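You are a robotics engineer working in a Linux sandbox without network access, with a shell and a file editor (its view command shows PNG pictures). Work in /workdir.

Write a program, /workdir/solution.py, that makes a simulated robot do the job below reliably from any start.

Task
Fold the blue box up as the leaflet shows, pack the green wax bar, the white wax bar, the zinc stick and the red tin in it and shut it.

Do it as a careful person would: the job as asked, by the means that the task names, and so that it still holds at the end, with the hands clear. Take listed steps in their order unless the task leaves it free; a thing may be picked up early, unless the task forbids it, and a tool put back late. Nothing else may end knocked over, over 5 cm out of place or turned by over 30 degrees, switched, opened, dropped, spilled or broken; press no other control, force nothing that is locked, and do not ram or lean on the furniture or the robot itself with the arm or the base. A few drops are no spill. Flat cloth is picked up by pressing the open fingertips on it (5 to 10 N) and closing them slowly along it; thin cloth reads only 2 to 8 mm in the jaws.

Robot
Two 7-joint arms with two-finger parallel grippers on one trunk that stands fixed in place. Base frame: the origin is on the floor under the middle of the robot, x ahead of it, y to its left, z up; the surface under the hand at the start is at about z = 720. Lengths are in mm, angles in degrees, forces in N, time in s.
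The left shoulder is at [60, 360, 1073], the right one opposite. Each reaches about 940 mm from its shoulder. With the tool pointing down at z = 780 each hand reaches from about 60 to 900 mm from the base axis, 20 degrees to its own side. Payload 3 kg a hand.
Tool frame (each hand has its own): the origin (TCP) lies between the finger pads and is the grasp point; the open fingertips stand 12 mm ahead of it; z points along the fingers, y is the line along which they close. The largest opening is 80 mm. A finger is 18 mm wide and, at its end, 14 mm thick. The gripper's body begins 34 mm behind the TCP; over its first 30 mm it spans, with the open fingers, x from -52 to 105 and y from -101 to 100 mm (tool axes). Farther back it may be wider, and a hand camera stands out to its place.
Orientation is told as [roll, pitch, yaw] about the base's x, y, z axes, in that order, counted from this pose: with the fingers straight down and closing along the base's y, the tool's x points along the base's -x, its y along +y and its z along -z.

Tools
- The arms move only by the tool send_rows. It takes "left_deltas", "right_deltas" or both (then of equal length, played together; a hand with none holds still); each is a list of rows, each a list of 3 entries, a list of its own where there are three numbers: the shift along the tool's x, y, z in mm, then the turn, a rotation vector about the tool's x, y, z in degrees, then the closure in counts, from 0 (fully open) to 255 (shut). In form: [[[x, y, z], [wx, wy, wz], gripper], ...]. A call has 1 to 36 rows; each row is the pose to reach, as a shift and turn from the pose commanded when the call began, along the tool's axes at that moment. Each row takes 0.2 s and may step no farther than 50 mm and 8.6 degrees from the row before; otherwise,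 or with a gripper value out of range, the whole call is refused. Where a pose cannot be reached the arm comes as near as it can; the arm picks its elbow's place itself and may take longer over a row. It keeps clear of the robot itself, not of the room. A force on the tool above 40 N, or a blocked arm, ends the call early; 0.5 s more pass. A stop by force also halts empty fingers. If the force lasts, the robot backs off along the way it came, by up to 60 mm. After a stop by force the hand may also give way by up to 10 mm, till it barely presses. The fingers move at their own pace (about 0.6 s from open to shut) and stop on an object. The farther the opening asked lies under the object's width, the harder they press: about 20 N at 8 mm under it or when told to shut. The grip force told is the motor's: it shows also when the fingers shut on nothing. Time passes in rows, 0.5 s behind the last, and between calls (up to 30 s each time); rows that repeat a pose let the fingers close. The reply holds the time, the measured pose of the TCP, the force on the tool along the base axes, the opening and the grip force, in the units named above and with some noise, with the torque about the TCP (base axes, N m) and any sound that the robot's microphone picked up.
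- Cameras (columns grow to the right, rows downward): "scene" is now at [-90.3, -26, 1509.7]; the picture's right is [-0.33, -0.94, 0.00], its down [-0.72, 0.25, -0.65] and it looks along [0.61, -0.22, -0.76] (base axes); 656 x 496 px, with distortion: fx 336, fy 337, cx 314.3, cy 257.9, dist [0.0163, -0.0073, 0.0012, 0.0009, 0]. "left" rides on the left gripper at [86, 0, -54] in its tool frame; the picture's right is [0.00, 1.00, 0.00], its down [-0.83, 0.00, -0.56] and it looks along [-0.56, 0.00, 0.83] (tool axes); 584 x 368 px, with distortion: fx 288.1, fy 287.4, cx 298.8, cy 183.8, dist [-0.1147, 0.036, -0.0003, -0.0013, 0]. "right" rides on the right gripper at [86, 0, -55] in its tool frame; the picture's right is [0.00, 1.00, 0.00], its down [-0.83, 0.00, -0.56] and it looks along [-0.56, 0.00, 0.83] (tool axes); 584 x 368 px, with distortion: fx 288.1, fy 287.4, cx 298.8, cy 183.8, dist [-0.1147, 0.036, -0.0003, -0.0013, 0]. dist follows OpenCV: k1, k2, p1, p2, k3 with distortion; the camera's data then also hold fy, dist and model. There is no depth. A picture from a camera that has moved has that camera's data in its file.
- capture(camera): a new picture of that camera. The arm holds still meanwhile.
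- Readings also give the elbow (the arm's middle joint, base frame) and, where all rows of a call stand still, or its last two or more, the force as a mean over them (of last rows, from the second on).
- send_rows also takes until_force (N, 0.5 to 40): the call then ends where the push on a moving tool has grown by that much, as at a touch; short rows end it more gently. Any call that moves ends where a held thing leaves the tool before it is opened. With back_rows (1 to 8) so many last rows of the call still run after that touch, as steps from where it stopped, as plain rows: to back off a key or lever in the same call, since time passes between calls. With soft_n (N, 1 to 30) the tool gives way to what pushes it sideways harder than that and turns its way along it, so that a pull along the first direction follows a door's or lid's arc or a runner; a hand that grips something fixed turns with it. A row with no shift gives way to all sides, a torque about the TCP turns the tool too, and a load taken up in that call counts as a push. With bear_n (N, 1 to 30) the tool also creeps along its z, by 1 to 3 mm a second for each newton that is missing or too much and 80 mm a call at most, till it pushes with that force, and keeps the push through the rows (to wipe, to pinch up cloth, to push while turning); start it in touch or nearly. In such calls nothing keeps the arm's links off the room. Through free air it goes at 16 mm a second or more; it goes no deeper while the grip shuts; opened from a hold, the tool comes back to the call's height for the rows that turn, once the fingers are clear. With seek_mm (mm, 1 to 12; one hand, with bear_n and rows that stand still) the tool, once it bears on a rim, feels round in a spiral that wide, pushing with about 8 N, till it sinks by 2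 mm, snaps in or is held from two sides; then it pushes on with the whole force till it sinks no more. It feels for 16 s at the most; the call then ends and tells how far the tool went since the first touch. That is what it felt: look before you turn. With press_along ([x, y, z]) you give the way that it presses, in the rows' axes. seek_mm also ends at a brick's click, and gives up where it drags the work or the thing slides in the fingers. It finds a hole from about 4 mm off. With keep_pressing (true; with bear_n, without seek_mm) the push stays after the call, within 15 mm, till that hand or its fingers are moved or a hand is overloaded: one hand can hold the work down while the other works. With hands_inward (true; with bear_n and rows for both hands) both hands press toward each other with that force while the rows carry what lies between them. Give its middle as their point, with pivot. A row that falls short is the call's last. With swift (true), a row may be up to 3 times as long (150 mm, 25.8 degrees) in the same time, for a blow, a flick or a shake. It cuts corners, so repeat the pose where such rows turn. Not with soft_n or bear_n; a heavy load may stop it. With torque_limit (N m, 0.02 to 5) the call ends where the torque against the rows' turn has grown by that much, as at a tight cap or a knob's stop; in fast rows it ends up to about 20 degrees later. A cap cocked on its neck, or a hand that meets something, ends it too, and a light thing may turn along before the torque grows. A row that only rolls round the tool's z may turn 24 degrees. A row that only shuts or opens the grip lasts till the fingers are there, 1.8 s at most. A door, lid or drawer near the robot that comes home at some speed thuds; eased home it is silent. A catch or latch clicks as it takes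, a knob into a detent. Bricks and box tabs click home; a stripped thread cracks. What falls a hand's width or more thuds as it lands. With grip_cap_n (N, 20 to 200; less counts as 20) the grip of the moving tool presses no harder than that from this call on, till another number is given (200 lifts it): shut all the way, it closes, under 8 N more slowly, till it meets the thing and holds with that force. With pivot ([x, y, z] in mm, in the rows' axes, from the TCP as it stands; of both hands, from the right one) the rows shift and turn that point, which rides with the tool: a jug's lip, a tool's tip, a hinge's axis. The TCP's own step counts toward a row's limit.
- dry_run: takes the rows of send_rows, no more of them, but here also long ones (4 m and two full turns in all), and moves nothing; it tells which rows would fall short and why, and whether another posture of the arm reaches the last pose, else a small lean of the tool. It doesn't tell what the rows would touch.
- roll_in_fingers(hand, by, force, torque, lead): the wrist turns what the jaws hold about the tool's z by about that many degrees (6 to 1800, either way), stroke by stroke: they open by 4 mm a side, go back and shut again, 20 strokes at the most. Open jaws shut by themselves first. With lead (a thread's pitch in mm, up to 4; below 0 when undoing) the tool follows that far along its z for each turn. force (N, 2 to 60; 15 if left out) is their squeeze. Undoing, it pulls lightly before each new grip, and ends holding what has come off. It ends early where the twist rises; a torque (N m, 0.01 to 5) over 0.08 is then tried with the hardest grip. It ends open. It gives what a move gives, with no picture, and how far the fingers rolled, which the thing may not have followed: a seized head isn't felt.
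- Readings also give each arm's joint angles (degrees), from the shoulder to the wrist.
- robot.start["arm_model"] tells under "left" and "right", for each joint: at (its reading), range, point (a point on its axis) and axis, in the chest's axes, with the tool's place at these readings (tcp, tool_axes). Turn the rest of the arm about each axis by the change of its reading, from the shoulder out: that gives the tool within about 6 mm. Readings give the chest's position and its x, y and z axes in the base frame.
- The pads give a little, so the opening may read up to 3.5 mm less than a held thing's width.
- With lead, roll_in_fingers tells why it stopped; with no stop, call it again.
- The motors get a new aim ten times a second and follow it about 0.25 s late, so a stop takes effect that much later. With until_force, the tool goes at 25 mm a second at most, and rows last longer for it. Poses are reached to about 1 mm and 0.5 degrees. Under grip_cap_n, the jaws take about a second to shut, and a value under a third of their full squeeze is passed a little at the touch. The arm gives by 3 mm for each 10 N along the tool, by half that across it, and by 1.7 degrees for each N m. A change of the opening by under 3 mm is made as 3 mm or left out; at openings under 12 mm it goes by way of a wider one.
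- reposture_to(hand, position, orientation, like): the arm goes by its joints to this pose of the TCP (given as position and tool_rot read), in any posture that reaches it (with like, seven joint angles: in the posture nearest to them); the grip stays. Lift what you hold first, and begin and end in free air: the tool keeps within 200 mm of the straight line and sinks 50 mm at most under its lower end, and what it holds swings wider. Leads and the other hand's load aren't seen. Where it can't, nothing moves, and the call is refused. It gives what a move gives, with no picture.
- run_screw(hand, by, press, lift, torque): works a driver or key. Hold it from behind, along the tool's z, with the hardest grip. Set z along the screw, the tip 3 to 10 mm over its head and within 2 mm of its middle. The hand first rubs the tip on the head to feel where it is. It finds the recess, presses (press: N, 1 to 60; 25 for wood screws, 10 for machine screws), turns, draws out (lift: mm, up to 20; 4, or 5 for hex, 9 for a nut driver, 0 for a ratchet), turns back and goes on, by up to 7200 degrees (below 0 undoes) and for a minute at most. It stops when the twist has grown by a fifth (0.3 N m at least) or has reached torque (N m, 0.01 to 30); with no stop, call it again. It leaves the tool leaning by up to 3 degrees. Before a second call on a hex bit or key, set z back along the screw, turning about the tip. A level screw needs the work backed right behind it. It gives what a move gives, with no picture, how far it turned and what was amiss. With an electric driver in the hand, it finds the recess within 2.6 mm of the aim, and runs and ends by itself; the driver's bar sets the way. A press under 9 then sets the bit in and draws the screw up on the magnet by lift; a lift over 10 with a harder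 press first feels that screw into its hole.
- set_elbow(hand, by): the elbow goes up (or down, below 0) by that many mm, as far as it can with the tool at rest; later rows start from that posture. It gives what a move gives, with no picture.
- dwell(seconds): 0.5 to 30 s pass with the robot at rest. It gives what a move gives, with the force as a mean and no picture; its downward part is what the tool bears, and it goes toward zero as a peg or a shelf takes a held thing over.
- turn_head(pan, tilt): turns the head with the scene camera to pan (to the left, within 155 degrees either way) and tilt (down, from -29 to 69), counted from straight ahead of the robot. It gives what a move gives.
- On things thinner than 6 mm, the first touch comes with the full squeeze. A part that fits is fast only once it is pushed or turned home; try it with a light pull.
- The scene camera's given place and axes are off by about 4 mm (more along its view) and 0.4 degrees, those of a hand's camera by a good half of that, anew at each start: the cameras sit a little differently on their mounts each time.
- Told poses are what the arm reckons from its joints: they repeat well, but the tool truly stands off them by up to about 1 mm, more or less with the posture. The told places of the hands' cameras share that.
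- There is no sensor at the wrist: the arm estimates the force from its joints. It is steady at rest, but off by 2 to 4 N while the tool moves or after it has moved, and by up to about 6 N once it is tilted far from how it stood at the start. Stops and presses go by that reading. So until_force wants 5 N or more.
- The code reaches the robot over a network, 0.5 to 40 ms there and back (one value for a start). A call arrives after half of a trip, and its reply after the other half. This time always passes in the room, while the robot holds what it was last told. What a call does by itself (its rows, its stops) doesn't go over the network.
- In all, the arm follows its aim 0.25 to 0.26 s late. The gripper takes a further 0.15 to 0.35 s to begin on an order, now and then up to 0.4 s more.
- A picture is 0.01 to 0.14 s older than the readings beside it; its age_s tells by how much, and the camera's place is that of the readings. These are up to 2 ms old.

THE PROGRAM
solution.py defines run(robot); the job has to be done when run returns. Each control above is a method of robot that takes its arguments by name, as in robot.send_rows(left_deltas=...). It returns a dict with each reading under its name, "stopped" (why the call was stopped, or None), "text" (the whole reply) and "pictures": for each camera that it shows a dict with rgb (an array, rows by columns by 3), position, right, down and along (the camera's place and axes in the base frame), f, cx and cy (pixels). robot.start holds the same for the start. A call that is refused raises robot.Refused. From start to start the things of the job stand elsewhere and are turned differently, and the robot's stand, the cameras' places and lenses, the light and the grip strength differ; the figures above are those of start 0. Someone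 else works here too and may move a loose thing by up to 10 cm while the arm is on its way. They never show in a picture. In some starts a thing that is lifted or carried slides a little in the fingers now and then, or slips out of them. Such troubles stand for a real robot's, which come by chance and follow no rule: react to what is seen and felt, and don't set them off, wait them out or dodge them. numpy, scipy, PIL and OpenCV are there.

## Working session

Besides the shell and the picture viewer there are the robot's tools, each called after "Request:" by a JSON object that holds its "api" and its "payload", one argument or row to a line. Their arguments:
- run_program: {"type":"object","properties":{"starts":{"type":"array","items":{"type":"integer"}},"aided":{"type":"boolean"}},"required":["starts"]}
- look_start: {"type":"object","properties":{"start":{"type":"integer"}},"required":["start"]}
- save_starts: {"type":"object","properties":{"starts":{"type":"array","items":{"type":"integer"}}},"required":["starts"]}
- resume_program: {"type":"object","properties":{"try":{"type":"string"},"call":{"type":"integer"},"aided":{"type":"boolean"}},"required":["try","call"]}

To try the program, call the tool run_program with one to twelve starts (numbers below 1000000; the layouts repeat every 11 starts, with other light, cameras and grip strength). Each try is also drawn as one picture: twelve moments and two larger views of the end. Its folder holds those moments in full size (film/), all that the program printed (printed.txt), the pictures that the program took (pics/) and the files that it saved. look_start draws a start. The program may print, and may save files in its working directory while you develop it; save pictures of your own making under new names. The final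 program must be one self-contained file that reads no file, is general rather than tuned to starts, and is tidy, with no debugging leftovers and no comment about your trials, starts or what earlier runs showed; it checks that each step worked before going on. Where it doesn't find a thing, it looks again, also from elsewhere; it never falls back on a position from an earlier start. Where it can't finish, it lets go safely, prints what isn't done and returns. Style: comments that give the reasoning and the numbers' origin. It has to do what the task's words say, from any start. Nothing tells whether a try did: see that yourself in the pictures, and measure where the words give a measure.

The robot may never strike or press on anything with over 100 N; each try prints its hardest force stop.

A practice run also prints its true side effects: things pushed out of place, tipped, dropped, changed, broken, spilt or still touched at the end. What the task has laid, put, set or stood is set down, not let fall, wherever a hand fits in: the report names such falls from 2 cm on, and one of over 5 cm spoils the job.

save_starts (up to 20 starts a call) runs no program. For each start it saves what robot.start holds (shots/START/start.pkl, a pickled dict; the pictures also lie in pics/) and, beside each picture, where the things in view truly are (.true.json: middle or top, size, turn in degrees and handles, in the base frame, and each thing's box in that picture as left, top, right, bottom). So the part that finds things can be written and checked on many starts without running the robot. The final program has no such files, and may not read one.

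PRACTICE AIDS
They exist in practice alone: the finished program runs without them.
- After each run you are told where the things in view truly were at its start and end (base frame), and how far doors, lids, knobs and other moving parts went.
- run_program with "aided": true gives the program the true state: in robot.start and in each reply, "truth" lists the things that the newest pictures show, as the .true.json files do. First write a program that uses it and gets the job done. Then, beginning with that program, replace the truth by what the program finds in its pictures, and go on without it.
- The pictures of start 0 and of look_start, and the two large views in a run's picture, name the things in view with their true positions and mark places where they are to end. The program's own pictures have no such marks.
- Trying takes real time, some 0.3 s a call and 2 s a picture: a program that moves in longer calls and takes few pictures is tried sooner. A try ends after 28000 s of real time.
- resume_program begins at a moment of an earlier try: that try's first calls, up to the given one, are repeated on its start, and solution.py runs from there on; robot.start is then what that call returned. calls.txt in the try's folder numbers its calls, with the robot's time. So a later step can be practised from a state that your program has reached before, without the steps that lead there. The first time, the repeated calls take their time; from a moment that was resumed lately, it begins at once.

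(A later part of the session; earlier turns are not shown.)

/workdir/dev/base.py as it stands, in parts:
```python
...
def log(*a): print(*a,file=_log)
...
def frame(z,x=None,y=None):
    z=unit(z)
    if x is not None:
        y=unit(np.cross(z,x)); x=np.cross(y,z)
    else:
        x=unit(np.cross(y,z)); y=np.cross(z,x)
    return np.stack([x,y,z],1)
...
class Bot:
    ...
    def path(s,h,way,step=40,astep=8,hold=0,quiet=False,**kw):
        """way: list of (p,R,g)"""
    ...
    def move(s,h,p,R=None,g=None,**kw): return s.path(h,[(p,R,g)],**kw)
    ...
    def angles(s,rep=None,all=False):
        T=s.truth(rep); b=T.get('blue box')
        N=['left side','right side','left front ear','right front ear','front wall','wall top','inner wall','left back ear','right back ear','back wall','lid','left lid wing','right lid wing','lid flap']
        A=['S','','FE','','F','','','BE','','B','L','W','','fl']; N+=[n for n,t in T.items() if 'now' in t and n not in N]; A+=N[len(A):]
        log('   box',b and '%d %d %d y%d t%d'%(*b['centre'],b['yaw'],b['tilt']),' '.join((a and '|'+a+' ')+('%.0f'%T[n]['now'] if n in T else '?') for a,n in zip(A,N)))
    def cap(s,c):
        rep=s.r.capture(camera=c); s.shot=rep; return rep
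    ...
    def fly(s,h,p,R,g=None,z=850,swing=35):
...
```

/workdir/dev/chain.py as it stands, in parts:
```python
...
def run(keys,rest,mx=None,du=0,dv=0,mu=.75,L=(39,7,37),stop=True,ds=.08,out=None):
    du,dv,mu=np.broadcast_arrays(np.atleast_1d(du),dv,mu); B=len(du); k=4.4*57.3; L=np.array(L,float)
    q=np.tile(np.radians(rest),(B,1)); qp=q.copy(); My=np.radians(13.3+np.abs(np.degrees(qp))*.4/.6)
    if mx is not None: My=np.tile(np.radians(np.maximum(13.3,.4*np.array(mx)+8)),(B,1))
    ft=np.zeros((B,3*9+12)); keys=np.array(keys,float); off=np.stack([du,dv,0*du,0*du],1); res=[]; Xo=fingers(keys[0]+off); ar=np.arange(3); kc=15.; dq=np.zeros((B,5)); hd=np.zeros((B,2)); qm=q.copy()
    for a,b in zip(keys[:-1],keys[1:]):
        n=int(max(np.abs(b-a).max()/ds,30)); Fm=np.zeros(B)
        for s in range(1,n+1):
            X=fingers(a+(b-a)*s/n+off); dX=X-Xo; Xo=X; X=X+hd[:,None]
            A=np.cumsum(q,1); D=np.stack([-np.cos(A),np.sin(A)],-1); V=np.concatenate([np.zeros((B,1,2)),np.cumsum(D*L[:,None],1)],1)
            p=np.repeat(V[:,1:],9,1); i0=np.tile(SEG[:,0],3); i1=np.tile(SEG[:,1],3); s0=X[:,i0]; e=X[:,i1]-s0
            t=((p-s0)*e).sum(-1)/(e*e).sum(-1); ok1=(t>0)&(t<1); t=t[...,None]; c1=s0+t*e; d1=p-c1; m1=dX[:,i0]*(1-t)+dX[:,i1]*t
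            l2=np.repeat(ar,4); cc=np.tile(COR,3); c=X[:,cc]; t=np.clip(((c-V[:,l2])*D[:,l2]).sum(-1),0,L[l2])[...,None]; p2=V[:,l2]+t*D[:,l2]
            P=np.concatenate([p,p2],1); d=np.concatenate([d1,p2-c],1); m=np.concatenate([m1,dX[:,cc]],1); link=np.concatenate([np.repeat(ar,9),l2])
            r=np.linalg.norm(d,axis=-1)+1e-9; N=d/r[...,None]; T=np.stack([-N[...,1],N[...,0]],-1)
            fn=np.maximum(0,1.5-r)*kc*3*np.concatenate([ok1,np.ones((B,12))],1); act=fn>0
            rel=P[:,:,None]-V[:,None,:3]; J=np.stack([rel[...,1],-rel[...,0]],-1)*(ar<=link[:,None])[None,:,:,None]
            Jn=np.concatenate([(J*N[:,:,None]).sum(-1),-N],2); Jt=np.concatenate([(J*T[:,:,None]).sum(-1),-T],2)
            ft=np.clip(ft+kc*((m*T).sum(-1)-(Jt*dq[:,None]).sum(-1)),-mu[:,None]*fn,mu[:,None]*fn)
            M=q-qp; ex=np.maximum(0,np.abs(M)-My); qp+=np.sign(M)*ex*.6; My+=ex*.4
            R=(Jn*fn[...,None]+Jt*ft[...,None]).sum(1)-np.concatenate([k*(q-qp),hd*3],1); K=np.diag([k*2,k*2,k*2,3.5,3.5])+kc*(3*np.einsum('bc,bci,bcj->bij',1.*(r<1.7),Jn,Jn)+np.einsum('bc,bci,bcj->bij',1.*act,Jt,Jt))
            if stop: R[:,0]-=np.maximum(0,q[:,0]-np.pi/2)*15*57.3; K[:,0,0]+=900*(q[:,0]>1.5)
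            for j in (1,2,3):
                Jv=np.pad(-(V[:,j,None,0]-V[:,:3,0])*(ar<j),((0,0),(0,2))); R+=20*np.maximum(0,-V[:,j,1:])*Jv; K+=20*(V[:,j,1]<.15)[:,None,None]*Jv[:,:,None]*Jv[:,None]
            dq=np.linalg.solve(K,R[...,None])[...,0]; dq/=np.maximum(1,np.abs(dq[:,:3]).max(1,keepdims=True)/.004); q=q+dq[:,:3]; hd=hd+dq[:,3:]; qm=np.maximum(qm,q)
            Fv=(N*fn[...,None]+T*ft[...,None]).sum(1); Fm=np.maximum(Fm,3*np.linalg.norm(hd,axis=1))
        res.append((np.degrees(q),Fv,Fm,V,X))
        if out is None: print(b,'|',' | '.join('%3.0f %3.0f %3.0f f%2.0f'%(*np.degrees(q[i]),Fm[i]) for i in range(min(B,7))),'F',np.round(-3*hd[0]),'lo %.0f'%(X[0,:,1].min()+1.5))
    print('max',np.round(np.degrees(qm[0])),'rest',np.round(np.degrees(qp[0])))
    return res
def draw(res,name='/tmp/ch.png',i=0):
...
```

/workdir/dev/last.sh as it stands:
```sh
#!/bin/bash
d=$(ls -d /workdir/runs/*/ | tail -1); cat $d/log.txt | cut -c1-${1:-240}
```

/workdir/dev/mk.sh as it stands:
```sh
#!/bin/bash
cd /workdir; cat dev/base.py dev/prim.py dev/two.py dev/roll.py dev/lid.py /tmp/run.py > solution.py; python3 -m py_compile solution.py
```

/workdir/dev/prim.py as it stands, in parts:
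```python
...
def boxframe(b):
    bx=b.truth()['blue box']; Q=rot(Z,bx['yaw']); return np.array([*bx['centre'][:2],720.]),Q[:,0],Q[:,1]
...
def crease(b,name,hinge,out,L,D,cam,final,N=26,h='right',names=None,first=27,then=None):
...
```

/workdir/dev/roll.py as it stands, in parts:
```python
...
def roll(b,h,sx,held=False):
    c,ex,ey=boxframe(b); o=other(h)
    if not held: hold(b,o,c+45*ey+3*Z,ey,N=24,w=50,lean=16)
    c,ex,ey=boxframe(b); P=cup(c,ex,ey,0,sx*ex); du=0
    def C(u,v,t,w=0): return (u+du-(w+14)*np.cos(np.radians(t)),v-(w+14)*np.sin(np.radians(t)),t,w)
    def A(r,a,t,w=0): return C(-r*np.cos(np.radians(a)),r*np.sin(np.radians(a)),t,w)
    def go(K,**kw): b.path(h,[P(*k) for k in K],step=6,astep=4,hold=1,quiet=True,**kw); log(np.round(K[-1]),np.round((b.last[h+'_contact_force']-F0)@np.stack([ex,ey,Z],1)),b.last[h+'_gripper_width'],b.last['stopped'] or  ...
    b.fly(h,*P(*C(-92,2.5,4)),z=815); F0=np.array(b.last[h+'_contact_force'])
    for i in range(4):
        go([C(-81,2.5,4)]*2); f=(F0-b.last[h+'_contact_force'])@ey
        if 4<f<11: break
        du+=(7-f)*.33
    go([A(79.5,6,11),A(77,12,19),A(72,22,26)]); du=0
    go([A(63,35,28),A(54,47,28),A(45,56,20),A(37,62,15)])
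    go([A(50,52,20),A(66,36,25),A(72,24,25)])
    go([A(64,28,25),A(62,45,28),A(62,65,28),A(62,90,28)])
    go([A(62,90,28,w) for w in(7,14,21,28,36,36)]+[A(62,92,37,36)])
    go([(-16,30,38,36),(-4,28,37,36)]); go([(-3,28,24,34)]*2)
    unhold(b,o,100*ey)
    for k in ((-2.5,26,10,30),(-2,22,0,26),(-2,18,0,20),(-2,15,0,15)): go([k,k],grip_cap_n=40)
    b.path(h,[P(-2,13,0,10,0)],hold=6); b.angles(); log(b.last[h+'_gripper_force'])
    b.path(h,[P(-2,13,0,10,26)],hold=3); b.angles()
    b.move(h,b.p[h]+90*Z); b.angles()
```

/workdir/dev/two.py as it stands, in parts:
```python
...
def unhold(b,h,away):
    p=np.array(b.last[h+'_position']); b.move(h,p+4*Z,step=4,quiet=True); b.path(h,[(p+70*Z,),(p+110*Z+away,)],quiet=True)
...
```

```bash
cd /workdir
python3 - <<'E'
s=open('dev/chain.py').read()
s=s.replace("            M=q-qp; ex=np.maximum(0,np.abs(M)-My); qp+=np.sign(M)*ex*.6; My+=ex*.4\n",
"""            qx=np.maximum(qx,q); qp=.6*(qx-.232); k=(150+hard*57.3*(qx-.232))*np.array([1,1,.95])/(qx-qp)
""").replace("    if mx is not None:","    qx=qp/.6+.232\n    if mx is not None:").replace("ds=.08,","ds=.08,hard=.4,")
s=s.replace("K=np.diag([k*2,k*2,k*2,3.5,3.5])+","K=np.diag([700,700,700,3.5,3.5])+")
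open('dev/chain.py','w').write(s)
E
cat > /tmp/t.py <<'E'
import sys; sys.path.insert(0,'dev'); from chain import *
def C(u,v,t,w=0,e=14): return (round(u-(w+e)*np.cos(np.radians(t)),1),round(v-(w+e)*np.sin(np.radians(t)),1),t,w)
def P(r,a,t,w=0): return C(-r*np.cos(np.radians(a)),r*np.sin(np.radians(a)),t,w)
K=[C(-90,2.5,4),C(-80,2.5,4),P(79.5,6,11),P(77,12,19),P(72,22,26),P(63,35,28),P(54,47,28),P(45,56,20),P(37,62,15)]
run(K,(0,3,9),stop=False,ds=.04,out=1)
K=[C(-90,2.5,4),C(-80,2.5,4),C(-77.5,11,8),C(-72.5,18,10),C(-63,23,10),C(-51,24.5,10),C(-44.5,22.5,10),C(-39,19,10),C(-58,24,15),C(-76,22,25),
 P(64,24,28),P(61,45,28),P(61,65,28),P(61,90,28),P(61,90,28,36),P(61,92,37,36),
 (-16,30,38,36),(-4,28,37,36),(-3,28,24,34),(-2.5,26,10,30),(-2,22,0,26),(-2,18,0,20),(-2,15,0,15),(-2,13,0,10)]
r=run(K,(0,3,9),du=[0,-2.5,2.5,0,0,2.5,-2.5],dv=[0,1,-1,0,0,1,-1],mu=[.75,.75,.75,.5,1,.6,.9],stop=False,ds=.03); draw(r[10:22])
E
time python3 /tmp/t.py | sed 's/  */ /g'
```

```text
max [10. 94. 31.] rest [ 0. 49. 10.]
[-94. 1.5 4. 0. ] | -0 3 10 f 9 | -0 3 9 f 2 | -0 3 12 f15 | -0 3 10 f 9 | -0 3 10 f 9 | -0 3 12 f16 | -0 3 9 f 2 F [ 9. -2.] lo 3
[-91.4 9.1 8. 0. ] | 0 9 17 f 9 | 3 6 13 f 3 | -0 9 19 f15 | 0 9 17 f 9 | 0 9 17 f 9 | -0 9 19 f16 | 3 6 13 f 2 F [ 7. -1.] lo 9
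[-86.3 15.6 10. 0. ] | 0 14 24 f 9 | 3 11 20 f 6 | -0 15 26 f13 | 0 14 24 f 9 | 0 14 24 f 9 | -0 15 27 f14 | 3 11 19 f 6 F [ 8. -3.] lo 16
[-76.8 20.6 10. 0. ] | -0 16 41 f13 | -0 16 36 f12 | -0 17 45 f15 | 3 18 36 f11 | -0 14 42 f14 | 0 18 44 f13 | -0 16 36 f11 F [ 9. -6.] lo 22
[-64.8 22.1 10. 0. ] | 0 18 60 f10 | -0 18 56 f12 | 1 18 62 f 9 | 2 18 56 f 8 | -0 17 61 f14 | 3 19 58 f 8 | -0 17 57 f13 F [ 5. -4.] lo 22
[-58.3 20.1 10. 0. ] | -0 17 73 f10 | -0 20 64 f10 | -0 19 77 f11 | 0 28 60 f10 | -0 16 75 f11 | -0 32 63 f10 | -0 17 65 f11 F [ 8. -6.] lo 21
[-52.8 16.6 10. 0. ] | -0 16 91 f11 | -0 17 81 f11 | -0 18 98 f11 | -0 35 69 f11 | -1 14 94 f12 | -0 30 83 f10 | -0 15 85 f12 F [ 6. -9.] lo 19
[-71.5 20.4 15. 0. ] | 4 7 56 f11 | 5 8 50 f11 | 2 9 60 f11 | 3 20 43 f11 | 4 6 56 f12 | 3 16 51 f10 | 4 7 51 f12 F [1. 0.] lo 18
[-88.7 16.1 25. 0. ] | 0 3 47 f 1 | 0 4 41 f 1 | 0 5 51 f 1 | 0 13 33 f 1 | 0 3 48 f 1 | 0 11 42 f 1 | 0 3 43 f 1 F [0. 0.] lo 12
[-70.8 19.5 28. 0. ] | -0 7 59 f 3 | -0 8 54 f 3 | -0 8 61 f 3 | 1 19 43 f 2 | -0 6 60 f 4 | -0 17 53 f 3 | -0 7 54 f 3 F [ 2. -2.] lo 15
[-55.5 36.6 28. 0. ] | 16 12 66 f 3 | 15 13 59 f 3 | 16 14 69 f 3 | 17 25 48 f 3 | 16 11 67 f 3 | 15 23 59 f 3 | 15 12 61 f 3 F [1. 1.] lo 31
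[-38.1 48.7 28. 0. ] | 37 12 65 f 3 | 34 14 60 f 3 | 36 14 68 f 3 | 35 26 49 f 3 | 36 11 65 f 3 | 33 23 60 f 3 | 34 12 62 f 3 F [2. 1.] lo 43
[-12.4 54.4 28. 0. ] | 62 12 63 f 3 | 58 15 61 f 3 | 60 14 68 f 3 | 58 27 51 f 3 | 62 11 64 f 3 | 58 22 58 f 3 | 59 14 63 f 3 F [ 3. -0.] lo 49
[-44.1 37.5 28. 36. ] | 62 11 64 f 3 | 58 14 61 f 3 | 59 14 69 f 3 | 59 27 51 f 3 | 62 11 64 f 3 | 56 23 61 f 3 | 59 13 64 f 3 F [ 3. -1.] lo 33
[-37.8 30.9 37. 36. ] | 64 11 63 f 3 | 60 14 61 f 3 | 61 14 68 f 4 | 61 27 50 f 3 | 64 11 64 f 3 | 58 23 60 f 3 | 61 13 63 f 3 F [ 3. -1.] lo 19
[-16. 30. 38. 36.] | 88 10 58 f 6 | 83 13 57 f 6 | 85 13 65 f 6 | 85 24 45 f 6 | 88 9 59 f 6 | 78 23 59 f 5 | 85 12 59 f 7 F [ 3. -2.] lo 17
[-4. 28. 37. 36.] | 98 10 59 f 4 | 98 12 53 f 4 | 95 13 65 f 4 | 96 24 45 f 4 | 99 10 59 f 4 | 88 22 60 f 5 | 100 11 56 f 5 F [ 3. -2.] lo 17
[-3. 28. 24. 34.] | 102 14 70 f 6 | 101 17 65 f 7 | 99 17 74 f 5 | 99 31 54 f 6 | 103 14 70 f 6 | 91 27 67 f 5 | 104 16 68 f 8 F [ 1. -6.] lo 26
[-2.5 26. 10. 30. ] | 103 36 77 f10 | 100 46 68 f10 | 102 29 85 f 7 | 100 53 59 f 9 | 104 34 79 f10 | 92 37 77 f 7 | 104 50 67 f12 F [-2. -9.] lo 28
[-2. 22. 0. 26.] | 94 59 79 f10 | 92 70 70 f12 | 96 51 85 f 8 | 90 73 64 f10 | 103 63 76 f11 | 93 54 80 f 9 | 94 72 72 f14 F [-1. -8.] lo 26
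[-2. 18. 0. 20.] | 90 68 86 f 8 | 86 78 78 f 8 | 92 58 94 f11 | 89 77 78 f 7 | 90 73 80 f10 | 91 54 97 f11 | 86 81 76 f 9 F [-1. -8.] lo 22
[-2. 15. 0. 15.] | 90 78 89 f 8 | 86 89 81 f 8 | 91 69 97 f13 | 90 86 81 f 6 | 90 81 86 f10 | 90 62 103 f11 | 86 91 80 f 9 F [-1. -7.] lo 19
[-2. 13. 0. 10.] | 90 89 90 f 8 | 86 98 85 f 8 | 90 79 100 f13 | 90 97 82 f 6 | 90 90 89 f11 | 90 69 109 f12 | 86 101 82 f10 F [-1. -7.] lo 17
max [104. 89. 91.] rest [54. 46. 47.]
real	0m7.696s
user	0m7.665s
sys	0m0.054s
```

```bash
cd /workdir && cat > /tmp/t.py <<'E'
import sys; sys.path.insert(0,'dev'); from chain import *
def C(u,v,t,w=0,e=14): return (round(u-(w+e)*np.cos(np.radians(t)),1),round(v-(w+e)*np.sin(np.radians(t)),1),t,w)
def P(r,a,t,w=0): return C(-r*np.cos(np.radians(a)),r*np.sin(np.radians(a)),t,w)
K=[C(-90,2.5,4),C(-80,2.5,4),C(-77.5,11,8),C(-72.5,18,10),C(-63,23,10),C(-51,24.5,10),C(-44.5,22.5,10),C(-38,18,10),C(-58,24,15),C(-76,22,25),
 P(64,24,28),P(61,45,28),P(61,65,28),P(61,88,28),P(61,88,28,30),P(61,90,37,30),
 (-17,31,38,30),(-5,30,37,30),(-3,29,24,27),(-2.5,27,10,24),(-2,24,0,21),(-2,20,0,17),(-2,17,0,14),(-2,15,0,10)]
r=run(K,(0,3,9),du=[0,-2.5,2.5,0,0,2.5,-2.5],dv=[0,1,-1,0,0,1,-1],mu=[.75,.75,.75,.5,1,.6,.9],stop=False,ds=.03); draw(r[10:22])
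E
time python3 /tmp/t.py | sed 's/  */ /g' | tail -10
```

```text
[-35.1 34.5 37. 30. ] | 59 12 67 f 3 | 58 13 62 f 3 | 56 14 72 f 3 | 55 28 55 f 3 | 62 10 65 f 3 | 52 24 65 f 3 | 59 12 64 f 3 F [ 3. -1.] lo 21
[-17. 31. 38. 30.] | 77 14 72 f 7 | 75 15 65 f 7 | 75 16 77 f 6 | 73 31 58 f 7 | 79 12 70 f 7 | 68 27 68 f 5 | 77 15 69 f 8 F [ 3. -4.] lo 17
[-5. 30. 37. 30.] | 92 12 67 f 5 | 90 15 63 f 6 | 88 15 74 f 5 | 88 28 54 f 5 | 95 12 66 f 5 | 85 19 63 f 9 | 92 14 66 f 7 F [ 2. -4.] lo 18
[-3. 29. 24. 27.] | 96 18 81 f 8 | 92 24 74 f 9 | 92 20 85 f 6 | 91 36 64 f 8 | 99 16 80 f 9 | 90 24 73 f10 | 95 27 76 f10 F [ 0. -8.] lo 28
[-2.5 27. 10. 24. ] | 96 46 78 f11 | 91 56 69 f11 | 94 38 87 f 8 | 91 61 61 f 9 | 98 46 78 f12 | 91 33 86 f11 | 94 61 69 f12 F [ -1. -11.] lo 30
[-2. 24. 0. 21.] | 89 59 84 f12 | 85 71 73 f12 | 94 53 89 f10 | 89 76 66 f10 | 90 62 82 f13 | 92 52 86 f11 | 85 71 77 f14 F [-0. -9.] lo 29
[-2. 20. 0. 17.] | 89 71 87 f10 | 85 80 80 f11 | 92 64 93 f13 | 89 89 68 f 9 | 89 73 84 f11 | 91 64 91 f12 | 85 81 81 f11 F [ -0. -10.] lo 25
[-2. 17. 0. 14.] | 89 83 85 f11 | 85 93 78 f11 | 91 76 91 f15 | 89 100 67 f 9 | 90 84 83 f12 | 91 78 88 f12 | 85 93 79 f12 F [ -0. -11.] lo 22
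[-2. 15. 0. 10.] | 89 92 87 f12 | 85 102 81 f12 | 90 85 93 f17 | 89 109 69 f10 | 89 91 88 f15 | 90 89 90 f13 | 85 102 81 f14 F [ -1. -12.] lo 21
max [96. 92. 96.] rest [50. 47. 49.]
real	0m6.764s
user	0m6.738s
sys	0m0.032s
```

```bash
cd /workdir && python3 - <<'E'
s=open('dev/roll.py').read()
i=s.index("    go([A(79.5,6,11)"); j=s.index("    b.move(h,b.p[h]+90*Z)")
s=s[:i]+'''    go([C(-78.5,11,8),C(-73.5,18,10)]); du=0
    go([C(-63,23,10),C(-51,24.5,10),C(-44.5,22.5,10),C(-38,18,10)])
    go([C(-58,24,15),C(-76,22,25)])
    go([A(64,24,28),A(61,45,28),A(61,65,28),A(61,88,28)])
    go([A(61,88,28,w) for w in(7,14,22,30,30)]+[A(61,90,37,30)])
    go([(-17,31,38,30),(-5,30,37,30)]); go([(-3,29,24,27)]*2)
    unhold(b,o,100*ey)
    for k in ((-2.5,27,10,24),(-2,24,0,21),(-2,20,0,17),(-2,17,0,14)): go([k,k],grip_cap_n=40)
    b.path(h,[P(-2,15,0,10,0)],hold=6); b.angles(); log(b.last[h+'_gripper_force'])
    b.path(h,[P(-2,15,0,10,26)],hold=3); b.angles()
'''+s[j:]
open('dev/roll.py','w').write(s)
E
dev/mk.sh
```

```text
(no output)
```

Request:
{"api": "resume_program", "payload": {
  "try": "032_start7",
  "call": 143,
  "aided": true
}}

```text
start 7: the program ran to its end; ended at 343 s after 23 calls; force stops 0; side effects: none; picture: runs/035_start7/film.png
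truly, at the start (base frame, mm): blue box middle [628.0, -283.0, 721.0], turned -91.0 degrees; green wax bar middle [508.0, -56.0, 732.0], turned -62.0 degrees; blue box inside top [629.0, -283.0, 723.0], turned -91.0 degrees; white wax bar middle [599.0, 6.0, 732.0], turned 4.0 degrees; zinc stick middle [561.0, -484.0, 733.0], turned 80.0 degrees; red tin middle [762.0, -463.0, 731.0], turned 30.0 degrees; blue box left side middle [630.0, -172.0, 721.0], turned to 0.0 degrees (shut 90.0, open 0.0); blue box left front ear middle [540.0, -171.0, 721.0], turned to 0.0 degrees (shut 90.0, open 0.0); blue box left back ear middle [718.0, -174.0, 721.0], turned to 0.0 degrees (shut 90.0, open 0.0); blue box right front ear middle [536.0, -393.0, 721.0], turned to 0.0 degrees (shut 90.0, open 0.0); blue box inner wall middle [494.0, -281.0, 721.0], turned to 0.0 degrees (shut 90.0, open 0.0); blue box left lid wing middle [804.0, -185.0, 721.0], turned to 0.0 degrees (shut 90.0, open 0.0); blue box wall top middle [516.0, -281.0, 721.0], turned to -0.0 degrees (shut 90.0, open 0.0); blue box front wall middle [539.0, -282.0, 721.0], turned to -0.0 degrees (shut 90.0, open 0.0); blue box right side middle [626.0, -394.0, 721.0], turned to 0.0 degrees (shut 90.0, open 0.0); blue box back wall middle [716.0, -285.0, 721.0], turned to -0.0 degrees (shut 90.0, open 0.0)
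truly, at the end (base frame, mm): blue box middle [545.0, -201.0, 722.0], turned -166.0 degrees; green wax bar middle [790.0, -640.0, 732.0], turned -62.0 degrees; blue box inside top [545.0, -202.0, 723.0], turned -166.0 degrees; white wax bar middle [689.0, -740.0, 732.0], turned 4.0 degrees; zinc stick middle [600.0, -691.0, 733.0], turned 80.0 degrees; blue box inner wall middle [514.0, -79.0, 740.0], turned to 47.6 degrees (shut 90.0, open 0.0); blue box left front ear middle [602.0, -114.0, 748.0], turned to 79.3 degrees (shut 90.0, open 0.0); blue box front wall middle [523.0, -115.0, 723.0], turned to 3.2 degrees (shut 90.0, open 0.0); blue box right front ear middle [453.0, -151.0, 749.0], turned to 79.2 degrees (shut 90.0, open 0.0); blue box lid middle [587.0, -368.0, 722.0], turned to -0.0 degrees (shut 90.0, open 0.0); blue box wall top middle [518.0, -93.0, 724.0], turned to 4.4 degrees (shut 90.0, open 0.0); blue box back wall middle [566.0, -287.0, 722.0], turned to 0.0 degrees (shut 90.0, open 0.0); blue box right back ear middle [470.0, -310.0, 739.0], turned to -1.2 degrees (shut 90.0, open 0.0); blue box left back ear middle [662.0, -262.0, 739.0], turned to -1.1 degrees (shut 90.0, open 0.0); blue box left side middle [641.0, -177.0, 740.0], turned to 68.4 degrees (shut 90.0, open 0.0); blue box right side middle [449.0, -225.0, 740.0], turned to 67.4 degrees (shut 90.0, open 0.0)
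truly, parts that move: blue box left side turns from 90 (shut) to 0 (open) degrees: 0 at the start, 0 to 68.4 on the way, 68.4 at the end; blue box left front ear turns from 90 (shut) to 0 (open) degrees: 0 at the start, 0 to 79.3 on the way, 79.3 at the end; blue box left back ear turns from 90 (shut) to 0 (open) degrees: 0 at the start, -1.1 to 0 on the way, -1.1 at the end; blue box right front ear turns from 90 (shut) to 0 (open) degrees: 0 at the start, 0 to 79.3 on the way, 79.2 at the end; blue box inner wall turns from 90 (shut) to 0 (open) degrees: 0 at the start, 0 to 97.1 on the way, 47.6 at the end; blue box left lid wing turns from 90 (shut) to 0 (open) degrees: 0 at the start, 0 to 0 on the way, 0 at the end; blue box wall top turns from 90 (shut) to 0 (open) degrees: -0 at the start, -0 to 12.2 on the way, 4.4 at the end; blue box front wall turns from 90 (shut) to 0 (open) degrees: -0 at the start, -0 to 3.7 on the way, 3.2 at the end
```

```bash
cd /workdir && dev/last.sh 200 | sed 's/|BE.*//'
```

```text
fly left [503. -29. 815.] 1.6s [ 18.  32.  22. 120. -19.  28.  67.] [ 0.1  0.1 -0.1] 
[-95.   2.   4.   0.] [-1. -1. -1.] 0.0 
   box 546 -200 721 y-166 t0 |S 68 67 |FE 79 79 |F 1 3 9 
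[-93.   2.   4.   0.] [-1. -4. -1.] 0.0 
   box 546 -200 721 y-166 t0 |S 68 67 |FE 79 79 |F 1 3 9 
[-85.  16.  10.   0.] [ 0. -8.  1.] 0.0 
   box 546 -200 721 y-166 t0 |S 68 67 |FE 79 79 |F 4 11 19 
[-52.  16.  10.   0.] [ 0. -3.  6.] 0.0 
   box 546 -201 721 y-166 t0 |S 68 67 |FE 79 79 |F -0 12 97 
[-89.  16.  25.   0.] [-1. -1. -1.] 0.0 
   box 546 -201 721 y-166 t0 |S 68 67 |FE 79 79 |F 1 5 48 
[-14.  54.  28.   0.] [-1. -1. -1.] 0.0 
   box 546 -201 721 y-166 t0 |S 68 67 |FE 79 79 |F 3 4 48 
[-35.  35.  37.  30.] [-1. -1.  0.] 30.0 
   box 546 -201 721 y-166 t0 |S 68 67 |FE 79 79 |F 3 4 48 
[-5 30 37 30] [-0. -1.  0.] 30.0 
   box 546 -201 721 y-166 t0 |S 68 67 |FE 79 79 |F 3 4 48 
[-3 29 24 27] [ 0. -1. -1.] 27.2 
   box 546 -201 721 y-166 t0 |S 68 67 |FE 79 79 |F 3 4 48 
[-2. 27. 10. 24.] [-0. -1. -0.] 24.0 
   box 545 -201 722 y-166 t0 |S 68 67 |FE 79 79 |F 3 4 48 
[-2 24  0 21] [-1. -1. -1.] 21.2 
   box 545 -201 722 y-166 t0 |S 68 67 |FE 79 79 |F 3 4 48 
[-2 20  0 17] [-1. -0. -0.] 17.2 
   box 545 -201 722 y-166 t0 |S 68 67 |FE 79 79 |F 3 4 48 
[-2 17  0 14] [-0. -0.  0.] 14.0 
   box 545 -201 722 y-166 t0 |S 68 67 |FE 79 79 |F 3 4 48 
t339.8 left [ 530.  -136.   748.5] err [ 0.2 -0.1  0.1] 0.2 F [0.3, -0.4, 2.1] w 0.0 
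   box 545 -201 722 y-166 t0 |S 68 67 |FE 79 79 |F 3 4 48 
27.3
t341.6 left [ 530.  -136.   748.5] err [ 0.2 -0.1  0.1] 0.2 F [0.4, -0.5, 2.1] w 26.0 
   box 545 -201 722 y-166 t0 |S 68 67 |FE 79 79 |F 3 4 48 
t342.7 left [ 530.  -136.   838.5] err [-0.5  0.4  0.4] 0.2 F [-0.1, 0.3, -0.3] w 26.0 
   box 545 -201 722 y-166 t0 |S 68 67 |FE 79 79 |F 3 4 48 
   box 545 -201 722 y-166 t0 |S 68 67 |FE 79 79 |F 3 4 48 
```

```bash
cd /workdir && cat > /tmp/t.py <<'E'
import sys; sys.path.insert(0,'dev'); from chain import *
def C(u,v,t,w=0,e=14): return (round(u-(w+e)*np.cos(np.radians(t)),1),round(v-(w+e)*np.sin(np.radians(t)),1),t,w)
def P(r,a,t,w=0): return C(-r*np.cos(np.radians(a)),r*np.sin(np.radians(a)),t,w)
K=[C(-76,22,25),C(-58,25,25),P(53,30,25),P(54,45,25),P(55,65,25),P(56,84,26),P(56,84,26,32),P(57,86,37,32),
 (-18,29,38,31),(-5,30,37,30),(-3,29,24,27),(-2.5,27,10,24),(-2,24,0,21),(-2,20,0,17),(-2,17,0,14),(-2,15,0,10)]
r=run(K,(1,5,48),du=[0,-3,2.5,0,0,2.5,-3],dv=[0,1,-1,0,0,1,-1],mu=[.5,.5,.5,.3,.9,.4,.4],stop=False,ds=.03)
E
time python3 /tmp/t.py | sed 's/  */ /g' | tail -16
```

```text
[-70.7 19.1 25. 0. ] | 0 8 57 f 2 | 0 7 55 f 1 | 1 9 59 f 3 | 2 8 55 f 1 | -0 8 58 f 3 | 1 9 59 f 2 | 1 7 53 f 1 F [ 2. -1.] lo 15
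[-58.6 20.6 25. 0. ] | 1 15 74 f 5 | 1 13 69 f 4 | 2 16 77 f 5 | 4 14 71 f 4 | -0 14 76 f 6 | 3 16 76 f 5 | 2 13 68 f 4 F [ 4. -2.] lo 17
[-50.9 32.3 25. 0. ] | 15 16 72 f 5 | 15 15 68 f 4 | 16 18 76 f 5 | 16 16 71 f 4 | 13 17 74 f 5 | 16 17 74 f 5 | 16 15 67 f 4 F [3. 0.] lo 28
[-35.9 43.9 25. 0. ] | 34 16 71 f 4 | 31 16 70 f 3 | 37 17 72 f 5 | 24 19 78 f 4 | 34 16 71 f 4 | 34 17 73 f 4 | 29 17 73 f 4 F [ 3. -0.] lo 40
[-18.4 49.6 26. 0. ] | 54 16 69 f 4 | 49 16 69 f 3 | 59 15 68 f 4 | 29 20 83 f 4 | 55 15 69 f 4 | 50 17 73 f 4 | 45 18 74 f 4 F [ 3. -2.] lo 45
[-47.2 35.5 26. 32. ] | 54 16 69 f 4 | 49 16 70 f 3 | 59 16 69 f 4 | 24 20 84 f 4 | 55 15 69 f 3 | 49 17 74 f 3 | 45 18 74 f 4 F [ 3. -1.] lo 31
[-40.7 29.2 37. 32. ] | 56 15 68 f 3 | 50 16 69 f 3 | 61 15 67 f 4 | 25 21 87 f 4 | 58 15 67 f 3 | 49 18 75 f 3 | 46 17 74 f 4 F [ 3. -1.] lo 17
[-18. 29. 38. 31.] | 80 16 68 f 8 | 73 17 70 f 7 | 87 15 65 f 8 | 30 64 51 f27 | 82 15 66 f 8 | 70 19 77 f 7 | 70 19 77 f 8 F [ 3. -6.] lo 16
[-5. 30. 37. 30.] | 94 14 63 f 6 | 88 15 66 f 6 | 99 13 60 f 7 | 41 109 42 f35 | 98 13 58 f 6 | 86 14 71 f 6 | 87 17 71 f 6 F [ 2. -3.] lo 18
[-3. 29. 24. 27.] | 98 20 76 f 9 | 92 21 79 f 8 | 103 19 74 f 9 | 35 111 49 f35 | 102 19 73 f 9 | 90 18 81 f 9 | 90 26 80 f 9 F [-0. -9.] lo 28
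[-2.5 27. 10. 24. ] | 97 49 75 f12 | 89 50 77 f10 | 104 47 74 f13 | 16 82 68 f22 | 102 50 71 f14 | 91 30 91 f 9 | 81 48 85 f10 F [ -1. -12.] lo 30
[-2. 24. 0. 21.] | 89 59 85 f12 | 84 59 87 f10 | 94 58 84 f13 | 15 85 70 f 3 | 89 68 76 f16 | 92 50 90 f 9 | 84 62 88 f 8 F [-1. -8.] lo 28
[-2. 20. 0. 17.] | 89 72 87 f 8 | 85 72 90 f 9 | 93 71 86 f10 | 13 87 73 f 3 | 90 74 83 f10 | 91 64 92 f10 | 85 75 89 f 8 F [-1. -8.] lo 24
[-2. 17. 0. 14.] | 89 82 86 f 9 | 85 85 87 f 9 | 92 81 86 f11 | 12 89 76 f 4 | 90 86 81 f11 | 91 78 89 f10 | 85 85 89 f 8 F [-1. -8.] lo 21
[-2. 15. 0. 10.] | 89 93 87 f 9 | 84 96 88 f10 | 91 92 86 f13 | 12 91 77 f 4 | 89 94 85 f13 | 90 89 89 f11 | 85 96 88 f 8 F [-1. -9.] lo 19
max [99. 93. 88.] rest [51. 48. 48.]
real	0m5.087s
user	0m4.751s
sys	0m0.087s
```

```bash
cd /workdir && python3 - <<'E'
s=open('dev/roll.py').read()
i=s.index("    go([C(-58,24,15)"); j=s.index("    go([(-17,31,38,30)")
s=s[:i]+'''    go([C(-46,27,25)]); go([A(54,45,25)]); go([A(55,65,25)]); go([A(56,84,26)])
    go([A(56,84,26,w) for w in(8,16,24,32,32)]+[A(57,86,37,32)])
'''+s[j:].replace("(-17,31,38,30)","(-18,29,38,31)")
open('dev/roll.py','w').write(s)
E
dev/mk.sh
```

```text
(no output)
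```

Request:
{"api": "resume_program", "payload": {
  "try": "032_start7",
  "call": 143,
  "aided": true
}}

```text
start 7: the program ran to its end; ended at 342 s after 25 calls; force stops 3, the hardest at 52 N; side effects: none; picture: runs/036_start7/film.png
truly, at the start (base frame, mm): blue box middle [628.0, -283.0, 721.0], turned -91.0 degrees; green wax bar middle [508.0, -56.0, 732.0], turned -62.0 degrees; blue box inside top [629.0, -283.0, 723.0], turned -91.0 degrees; white wax bar middle [599.0, 6.0, 732.0], turned 4.0 degrees; zinc stick middle [561.0, -484.0, 733.0], turned 80.0 degrees; red tin middle [762.0, -463.0, 731.0], turned 30.0 degrees; blue box left side middle [630.0, -172.0, 721.0], turned to 0.0 degrees (shut 90.0, open 0.0); blue box left front ear middle [540.0, -171.0, 721.0], turned to 0.0 degrees (shut 90.0, open 0.0); blue box left back ear middle [718.0, -174.0, 721.0], turned to 0.0 degrees (shut 90.0, open 0.0); blue box right front ear middle [536.0, -393.0, 721.0], turned to 0.0 degrees (shut 90.0, open 0.0); blue box inner wall middle [494.0, -281.0, 721.0], turned to 0.0 degrees (shut 90.0, open 0.0); blue box left lid wing middle [804.0, -185.0, 721.0], turned to 0.0 degrees (shut 90.0, open 0.0); blue box wall top middle [516.0, -281.0, 721.0], turned to -0.0 degrees (shut 90.0, open 0.0); blue box front wall middle [539.0, -282.0, 721.0], turned to -0.0 degrees (shut 90.0, open 0.0); blue box right side middle [626.0, -394.0, 721.0], turned to 0.0 degrees (shut 90.0, open 0.0); blue box back wall middle [716.0, -285.0, 721.0], turned to -0.0 degrees (shut 90.0, open 0.0)
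truly, at the end (base frame, mm): blue box middle [559.0, -241.0, 722.0], turned -165.0 degrees; green wax bar middle [790.0, -640.0, 732.0], turned -62.0 degrees; blue box inside top [559.0, -243.0, 723.0], turned -165.0 degrees; white wax bar middle [689.0, -740.0, 732.0], turned 4.0 degrees; zinc stick middle [600.0, -691.0, 733.0], turned 80.0 degrees; blue box inner wall middle [536.0, -155.0, 777.0], turned to 49.3 degrees (shut 90.0, open 0.0); blue box wall top middle [535.0, -151.0, 756.0], turned to 5.4 degrees (shut 90.0, open 0.0); blue box back wall middle [581.0, -327.0, 722.0], turned to -0.0 degrees (shut 90.0, open 0.0); blue box front wall middle [538.0, -163.0, 738.0], turned to 54.4 degrees (shut 90.0, open 0.0); blue box right back ear middle [487.0, -351.0, 740.0], turned to -1.2 degrees (shut 90.0, open 0.0); blue box lid middle [602.0, -408.0, 722.0], turned to 0.0 degrees (shut 90.0, open 0.0); blue box left back ear middle [675.0, -302.0, 740.0], turned to -1.1 degrees (shut 90.0, open 0.0); blue box left front ear middle [612.0, -155.0, 747.0], turned to 79.5 degrees (shut 90.0, open 0.0); blue box right front ear middle [469.0, -192.0, 747.0], turned to 79.4 degrees (shut 90.0, open 0.0); blue box right side middle [465.0, -266.0, 740.0], turned to 73.6 degrees (shut 90.0, open 0.0); blue box right lid wing middle [505.0, -436.0, 722.0], turned to 0.1 degrees (shut 90.0, open 0.0)
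truly, parts that move: blue box left side turns from 90 (shut) to 0 (open) degrees: 0 at the start, 0 to 76.3 on the way, 74.1 at the end; blue box left front ear turns from 90 (shut) to 0 (open) degrees: 0 at the start, 0 to 120.4 on the way, 79.5 at the end; blue box left back ear turns from 90 (shut) to 0 (open) degrees: 0 at the start, -1.1 to 0 on the way, -1.1 at the end; blue box right front ear turns from 90 (shut) to 0 (open) degrees: 0 at the start, 0 to 123.7 on the way, 79.4 at the end; blue box inner wall turns from 90 (shut) to 0 (open) degrees: 0 at the start, 0 to 98.9 on the way, 49.3 at the end; blue box left lid wing turns from 90 (shut) to 0 (open) degrees: 0 at the start, 0 to 0 on the way, 0 at the end; blue box wall top turns from 90 (shut) to 0 (open) degrees: -0 at the start, -0 to 12.3 on the way, 5.4 at the end; blue box front wall turns from 90 (shut) to 0 (open) degrees: -0 at the start, -0 to 96.3 on the way, 54.4 at the end
```

```bash
cd /workdir && dev/last.sh 200 | sed 's/|BE.*//' | tail -n +8
```

```text
[-52.  16.  10.   0.] [-0. -4.  7.] 0.0 
   box 546 -201 721 y-166 t0 |S 68 67 |FE 79 79 |F -0 12 99 
[-59.  21.  25.   0.] [-1. -1.  0.] 0.0 
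   box 546 -201 721 y-166 t0 |S 68 67 |FE 79 79 |F 5 9 72 
[-51.  32.  25.   0.] [-2. -4. -2.] 0.0 
   box 546 -201 721 y-166 t0 |S 68 67 |FE 79 79 |F 18 11 73 
[-36.  44.  25.   0.] [-2. -5. -2.] 0.0 
   box 546 -201 721 y-166 t0 |S 68 67 |FE 79 79 |F 36 11 74 
[-18.  50.  26.   0.] [-1. -3. -1.] 0.0 
   box 546 -201 721 y-166 t0 |S 68 67 |FE 79 79 |F 53 11 76 
[-41.  29.  37.  32.] [-1. -1.  1.] 31.6 
   box 546 -201 721 y-166 t0 |S 68 67 |FE 79 79 |F 49 11 80 
[-5 30 37 30] [-1. -3.  2.] 31.6 
   box 546 -201 721 y-166 t0 |S 68 68 |FE 97 99 |F 81 11 79 
[-3 29 24 27] [-1.  1. 13.] 28.0 
   box 546 -201 721 y-166 t0 |S 70 70 |FE 110 113 |F 90 9 80 
[-2. 27. 10. 24.] [ 0.  6. 20.] 26.0 
   box 547 -202 721 y-166 t0 |S 74 74 |FE 117 120 |F 94 10 80 
[-2 24  0 21] [ 1.  5. 28.] 24.0 
   box 547 -201 721 y-166 t0 |S 76 76 |FE 120 124 |F 96 10 81 
[-2 20  0 17] [ 3.  3. 36.] 21.2 
   box 547 -201 721 y-166 t0 |S 76 76 |FE 120 124 |F 96 10 82 
[-2 17  0 14] [-3.  0.  6.] 11.2 stopped in row 2 (left hand): the force on the tool passed its limit at 43 N (the readings are from after the stop); the commanded pose is now the measured one
   box 550 -209 722 y-166 t0 |S 74 74 |FE 93 93 |F 91 12 80 
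t339.4 left [ 530.  -136.   748.5] err [  5.6 -13.4  33.4] 2.0 F [0.4, 0.7, 4.2] w 0.0 stopped in row 2 (left hand): the force on the tool passed its limit at 49 N ; the commanded pose is now the meas
   box 552 -217 722 y-166 t0 |S 74 74 |FE 87 87 |F 82 10 81 
6.4
t340.3 left [ 530.  -136.   748.5] err [  6.2 -12.7  32. ] 3.2 F [1.4, 0.6, 5.9] w 26.0 stopped in row 2 (left hand): the force on the tool passed its limit at 52 N ; the commanded pose is now the mea
   box 556 -230 721 y-166 t0 |S 74 74 |FE 86 86 |F 80 11 84 
t341.4 left [ 536.2 -148.7  870.5] err [ 0.   0.5 -2. ] 0.5 F [-0.6, -0.9, 1.3] w 26.0 
   box 559 -241 722 y-165 t0 |S 74 74 |FE 80 79 |F 54 5 49 
   box 559 -241 722 y-165 t0 |S 74 74 |FE 80 79 |F 54 5 49 
```

```bash
cd /workdir; cat > /tmp/run.py <<'E'
def run(robot):
  try:
    b=Bot(robot); c,ex,ey=boxframe(b)
    b.fly('right',c+91*ex+110*Z,frame(-Z,y=-ex))
    crease(b,'right side',c+91.5*ex,ex,39,39,1,168,names=['right side','right front ear','right back ear'])
    b.cap('scene'); b.angles()
  except Halt: pass
E
dev/mk.sh
```

```text
(no output)
```

Request:
{"api": "run_program", "payload": {
  "starts": [7],
  "aided": true
}}

```text
start 7: the program ran to its end; ended at 73 s after 33 calls; force stops 0; side effects: none; picture: runs/037_start7/film.png
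truly, at the start (base frame, mm): blue box middle [628.0, -283.0, 721.0], turned -91.0 degrees; green wax bar middle [508.0, -56.0, 732.0], turned -62.0 degrees; blue box inside top [629.0, -283.0, 723.0], turned -91.0 degrees; white wax bar middle [599.0, 6.0, 732.0], turned 4.0 degrees; zinc stick middle [561.0, -484.0, 733.0], turned 80.0 degrees; red tin middle [762.0, -463.0, 731.0], turned 30.0 degrees; blue box left side middle [630.0, -172.0, 721.0], turned to 0.0 degrees (shut 90.0, open 0.0); blue box left front ear middle [540.0, -171.0, 721.0], turned to 0.0 degrees (shut 90.0, open 0.0); blue box left back ear middle [718.0, -174.0, 721.0], turned to 0.0 degrees (shut 90.0, open 0.0); blue box right front ear middle [536.0, -393.0, 721.0], turned to 0.0 degrees (shut 90.0, open 0.0); blue box inner wall middle [494.0, -281.0, 721.0], turned to 0.0 degrees (shut 90.0, open 0.0); blue box left lid wing middle [804.0, -185.0, 721.0], turned to 0.0 degrees (shut 90.0, open 0.0); blue box wall top middle [516.0, -281.0, 721.0], turned to -0.0 degrees (shut 90.0, open 0.0); blue box front wall middle [539.0, -282.0, 721.0], turned to -0.0 degrees (shut 90.0, open 0.0); blue box right side middle [626.0, -394.0, 721.0], turned to 0.0 degrees (shut 90.0, open 0.0); blue box back wall middle [716.0, -285.0, 721.0], turned to -0.0 degrees (shut 90.0, open 0.0)
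truly, at the end (base frame, mm): blue box middle [624.0, -263.0, 722.0], turned -92.0 degrees; green wax bar middle [508.0, -56.0, 732.0], turned -62.0 degrees; blue box inside top [626.0, -263.0, 723.0], turned -92.0 degrees; white wax bar middle [599.0, 6.0, 732.0], turned 4.0 degrees; zinc stick middle [561.0, -484.0, 733.0], turned 80.0 degrees; red tin middle [762.0, -463.0, 731.0], turned 30.0 degrees; blue box right side middle [621.0, -357.0, 741.0], turned to 83.7 degrees (shut 90.0, open 0.0); blue box right back ear middle [708.0, -363.0, 740.0], turned to -8.9 degrees (shut 90.0, open 0.0); blue box right front ear middle [531.0, -357.0, 740.0], turned to -8.9 degrees (shut 90.0, open 0.0); blue box back wall middle [713.0, -266.0, 722.0], turned to -0.0 degrees (shut 90.0, open 0.0); blue box front wall middle [535.0, -260.0, 722.0], turned to 0.1 degrees (shut 90.0, open 0.0); blue box wall top middle [512.0, -259.0, 722.0], turned to -0.0 degrees (shut 90.0, open 0.0); blue box inner wall middle [490.0, -258.0, 722.0], turned to -0.0 degrees (shut 90.0, open 0.0); blue box right lid wing middle [795.0, -371.0, 722.0], turned to 0.0 degrees (shut 90.0, open 0.0); blue box lid middle [796.0, -269.0, 722.0], turned to 0.0 degrees (shut 90.0, open 0.0); blue box left side middle [628.0, -152.0, 722.0], turned to 0.1 degrees (shut 90.0, open 0.0)
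truly, parts that move: blue box left side turns from 90 (shut) to 0 (open) degrees: 0 at the start, 0 to 0.1 on the way, 0.1 at the end; blue box left front ear turns from 90 (shut) to 0 (open) degrees: 0 at the start, 0 to 0 on the way, 0 at the end; blue box left back ear turns from 90 (shut) to 0 (open) degrees: 0 at the start, 0 to 0 on the way, 0 at the end; blue box right front ear turns from 90 (shut) to 0 (open) degrees: 0 at the start, -24.9 to 0 on the way, -8.9 at the end; blue box inner wall turns from 90 (shut) to 0 (open) degrees: 0 at the start, 0 to 0 on the way, -0 at the end; blue box left lid wing turns from 90 (shut) to 0 (open) degrees: 0 at the start, 0 to 0 on the way, 0 at the end; blue box wall top turns from 90 (shut) to 0 (open) degrees: -0 at the start, -0 to -0 on the way, -0 at the end; blue box front wall turns from 90 (shut) to 0 (open) degrees: -0 at the start, -0 to 0.1 on the way, 0.1 at the end
```

```bash
cd /workdir && dev/last.sh 200 
```

```text
fly right [ 626. -374.  850.] 2.3s [-25.  25.  23. 123. -17.  35.  12.] [ 0.1  0.1 -0.1] 
right side D 39
s1      t19 in (-49.9 1.6) out (36.9 8.4) tilt 4.5 w 73.0/68.1 gf 15 F 8 2 27 [12.1, 0.0, 0.0] D35.8 [628.0, -280.0] -91.0 
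s1      t21 in (-49.9 0.6) out (34.2 16.8) tilt 10.9 w 71.6/68.1 gf 10 F 6 -1 25 [24.9, 0.0, 0.0] D35.8 [628.0, -280.0] -91.0 
s       t33 in (-49.0 1.1) out (36.0 11.4) tilt 6.9 w 71.6/67.5 gf 11 F 7 0 27 [23.3, 0.0, 0.0] D35.2 [626.0, -277.0] -91.0 
s       t36 in (-48.9 0.7) out (31.7 19.6) tilt 13.2 w 68.8/63.7 gf 16 F 6 1 26 [37.2, 0.0, 0.0] D35.2 [626.0, -277.0] -91.0 
s       t38 in (-48.6 1.3) out (24.9 27.2) tilt 19.4 w 64.0/60.5 gf 12 F 4 -2 26 [52.4, 0.0, 0.0] D35.2 [626.0, -277.0] -91.0 
s       t51 in (-48.4 0.7) out (28.3 15.9) tilt 11.2 w 64.2/60.2 gf 12 F 3 3 28 [48.8, 0.0, 0.0] D34.6 [624.0, -270.0] -92.0 
s       t53 in (-47.9 0.4) out (19.6 23.2) tilt 18.7 w 57.2/56.5 gf 0 F 6 1 24 [68.5, 0.0, 0.0] D34.6 [624.0, -270.0] -92.0 
s       t56 in (-47.4 0.8) out (5.9 22.5) tilt 22.1 w 43.6/44.2 gf 0 F -0 -2 20 [93.1, 0.0, 0.0] D34.6 [624.0, -270.0] -92.0 
s       t58 in (-47.3 1.1) out (-4.9 18.1) tilt 21.9 w 31.6/32.3 gf 0 F 3 -2 20 [111.5, 0.0, 0.0] D34.6 [624.0, -271.0] -92.0 
s       t60 in (-47.3 1.0) out (-10.9 15.4) tilt 21.5 w 25.2/24.8 gf 0 F 6 1 21 [130.9, 0.0, 0.0] D34.6 [624.0, -271.0] -92.0 
s       t63 in (-46.8 1.3) out (-15.4 13.9) tilt 21.9 w 19.8/16.9 gf 11 F 7 1 22 [142.4, -17.3, -17.3] D34.6 [624.0, -270.0] -92.0 
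s       t66 in (-45.9 4.2) out (-20.5 12.9) tilt 18.9 w 12.8/9.7 gf 20 F 11 5 28 [147.0, -24.9, -25.3] D34.6 [625.0, -267.0] -92.0 
   rest [83.7, -8.9, -8.9]
   box 624 -263 722 y-92 t0 |S 0 84 |FE ? -9 |F 0 -0 -0 |BE ? -9 |B -0 |L 0 |W ? 0 |fl ?
```

```bash
cd /workdir; ls runs/027_start7 runs/031_start7 | head -20; for r in 020 027 031; do f=$(ls runs/${r}_*/solution.py 2>/dev/null); [ -n "$f" ] && sed -n '/^def run/,$p' $f; done
```

```text
runs/027_start7:
calls.txt
film
film.png
log.txt
pics
printed.txt
solution.py

runs/031_start7:
calls.txt
film
film.png
log.txt
pics
printed.txt
solution.py
def run(robot):
    b=Bot(robot)
    b.move('left',[450,200,1050],quiet=True)
    c,ex,ey=boxframe(b)
    b.move('right',c+200*Z+80*ey,frame(-Z,x=-ey),quiet=True); b.cap('scene')
    drag(b,(565,-255),-100)
    for s,n in ((1,'right'),(-1,'left')):
        c,ex,ey=boxframe(b)
        if not crease(b,n+' side',c+s*91.5*ex,s*ex,39,39,s,138): return
    for sy in (-1,1):
        for sx in (1,-1): ear(b,sx,sy,sx)
    b.angles(); b.move('right',c+220*Z-60*ey,frame(-Z,x=-ey),0,quiet=True); b.cap('right')
def run(robot):
  try:
    b=Bot(robot); b.cap('scene')
    for n,to in (('green wax bar',(790,-640)),('white wax bar',(690,-740)),('zinc stick',(600,-690))):
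        b.move('right',np.array([450,-600,1000.])); b.cap('scene'); carry(b,n,to)
    b.move('right',np.array([450,-600,1000.])); b.cap('scene')
    tow(b,1,[(545,-200,-166)])
    b.cap('scene')
    for sx in (-1,1):
        c,ex,ey=boxframe(b)
        hold(b,'right',c-sx*58*ex+45*ey,-sx*ex,N=16)
        ear2(b,'left',sx,-1)
        b.move('left',b.p['left']-140*ey+30*Z,quiet=True)
        unhold(b,'right',60*ey)
    b.cap('scene'); b.angles()
  except Halt: pass
def run(robot):
  try:
    b=Bot(robot); b.cap('scene')
    c,ex,ey=boxframe(b)
    hold(b,'right',c+125*ey+3*Z,ey,N=20,w=80)
    for sx in (-1,1): ear2(b,'left',sx,-1)
    unhold(b,'right',100*ey)
    b.cap('scene'); c,ex,ey=boxframe(b)
    b.fly('left',c-115*ey+110*Z,frame(-Z,x=ex))
    if not crease(b,'inner wall',c-110.5*ey,-ey,42,33,-1,122,h='left',names=['front wall','wall top','inner wall'],first=46,then=[(22,122,12)]): return
    b.move('left',c-170*ey+110*Z)
    b.cap('scene'); roll(b,'left',1)
    b.cap('scene'); b.angles()
  except Halt: pass
```

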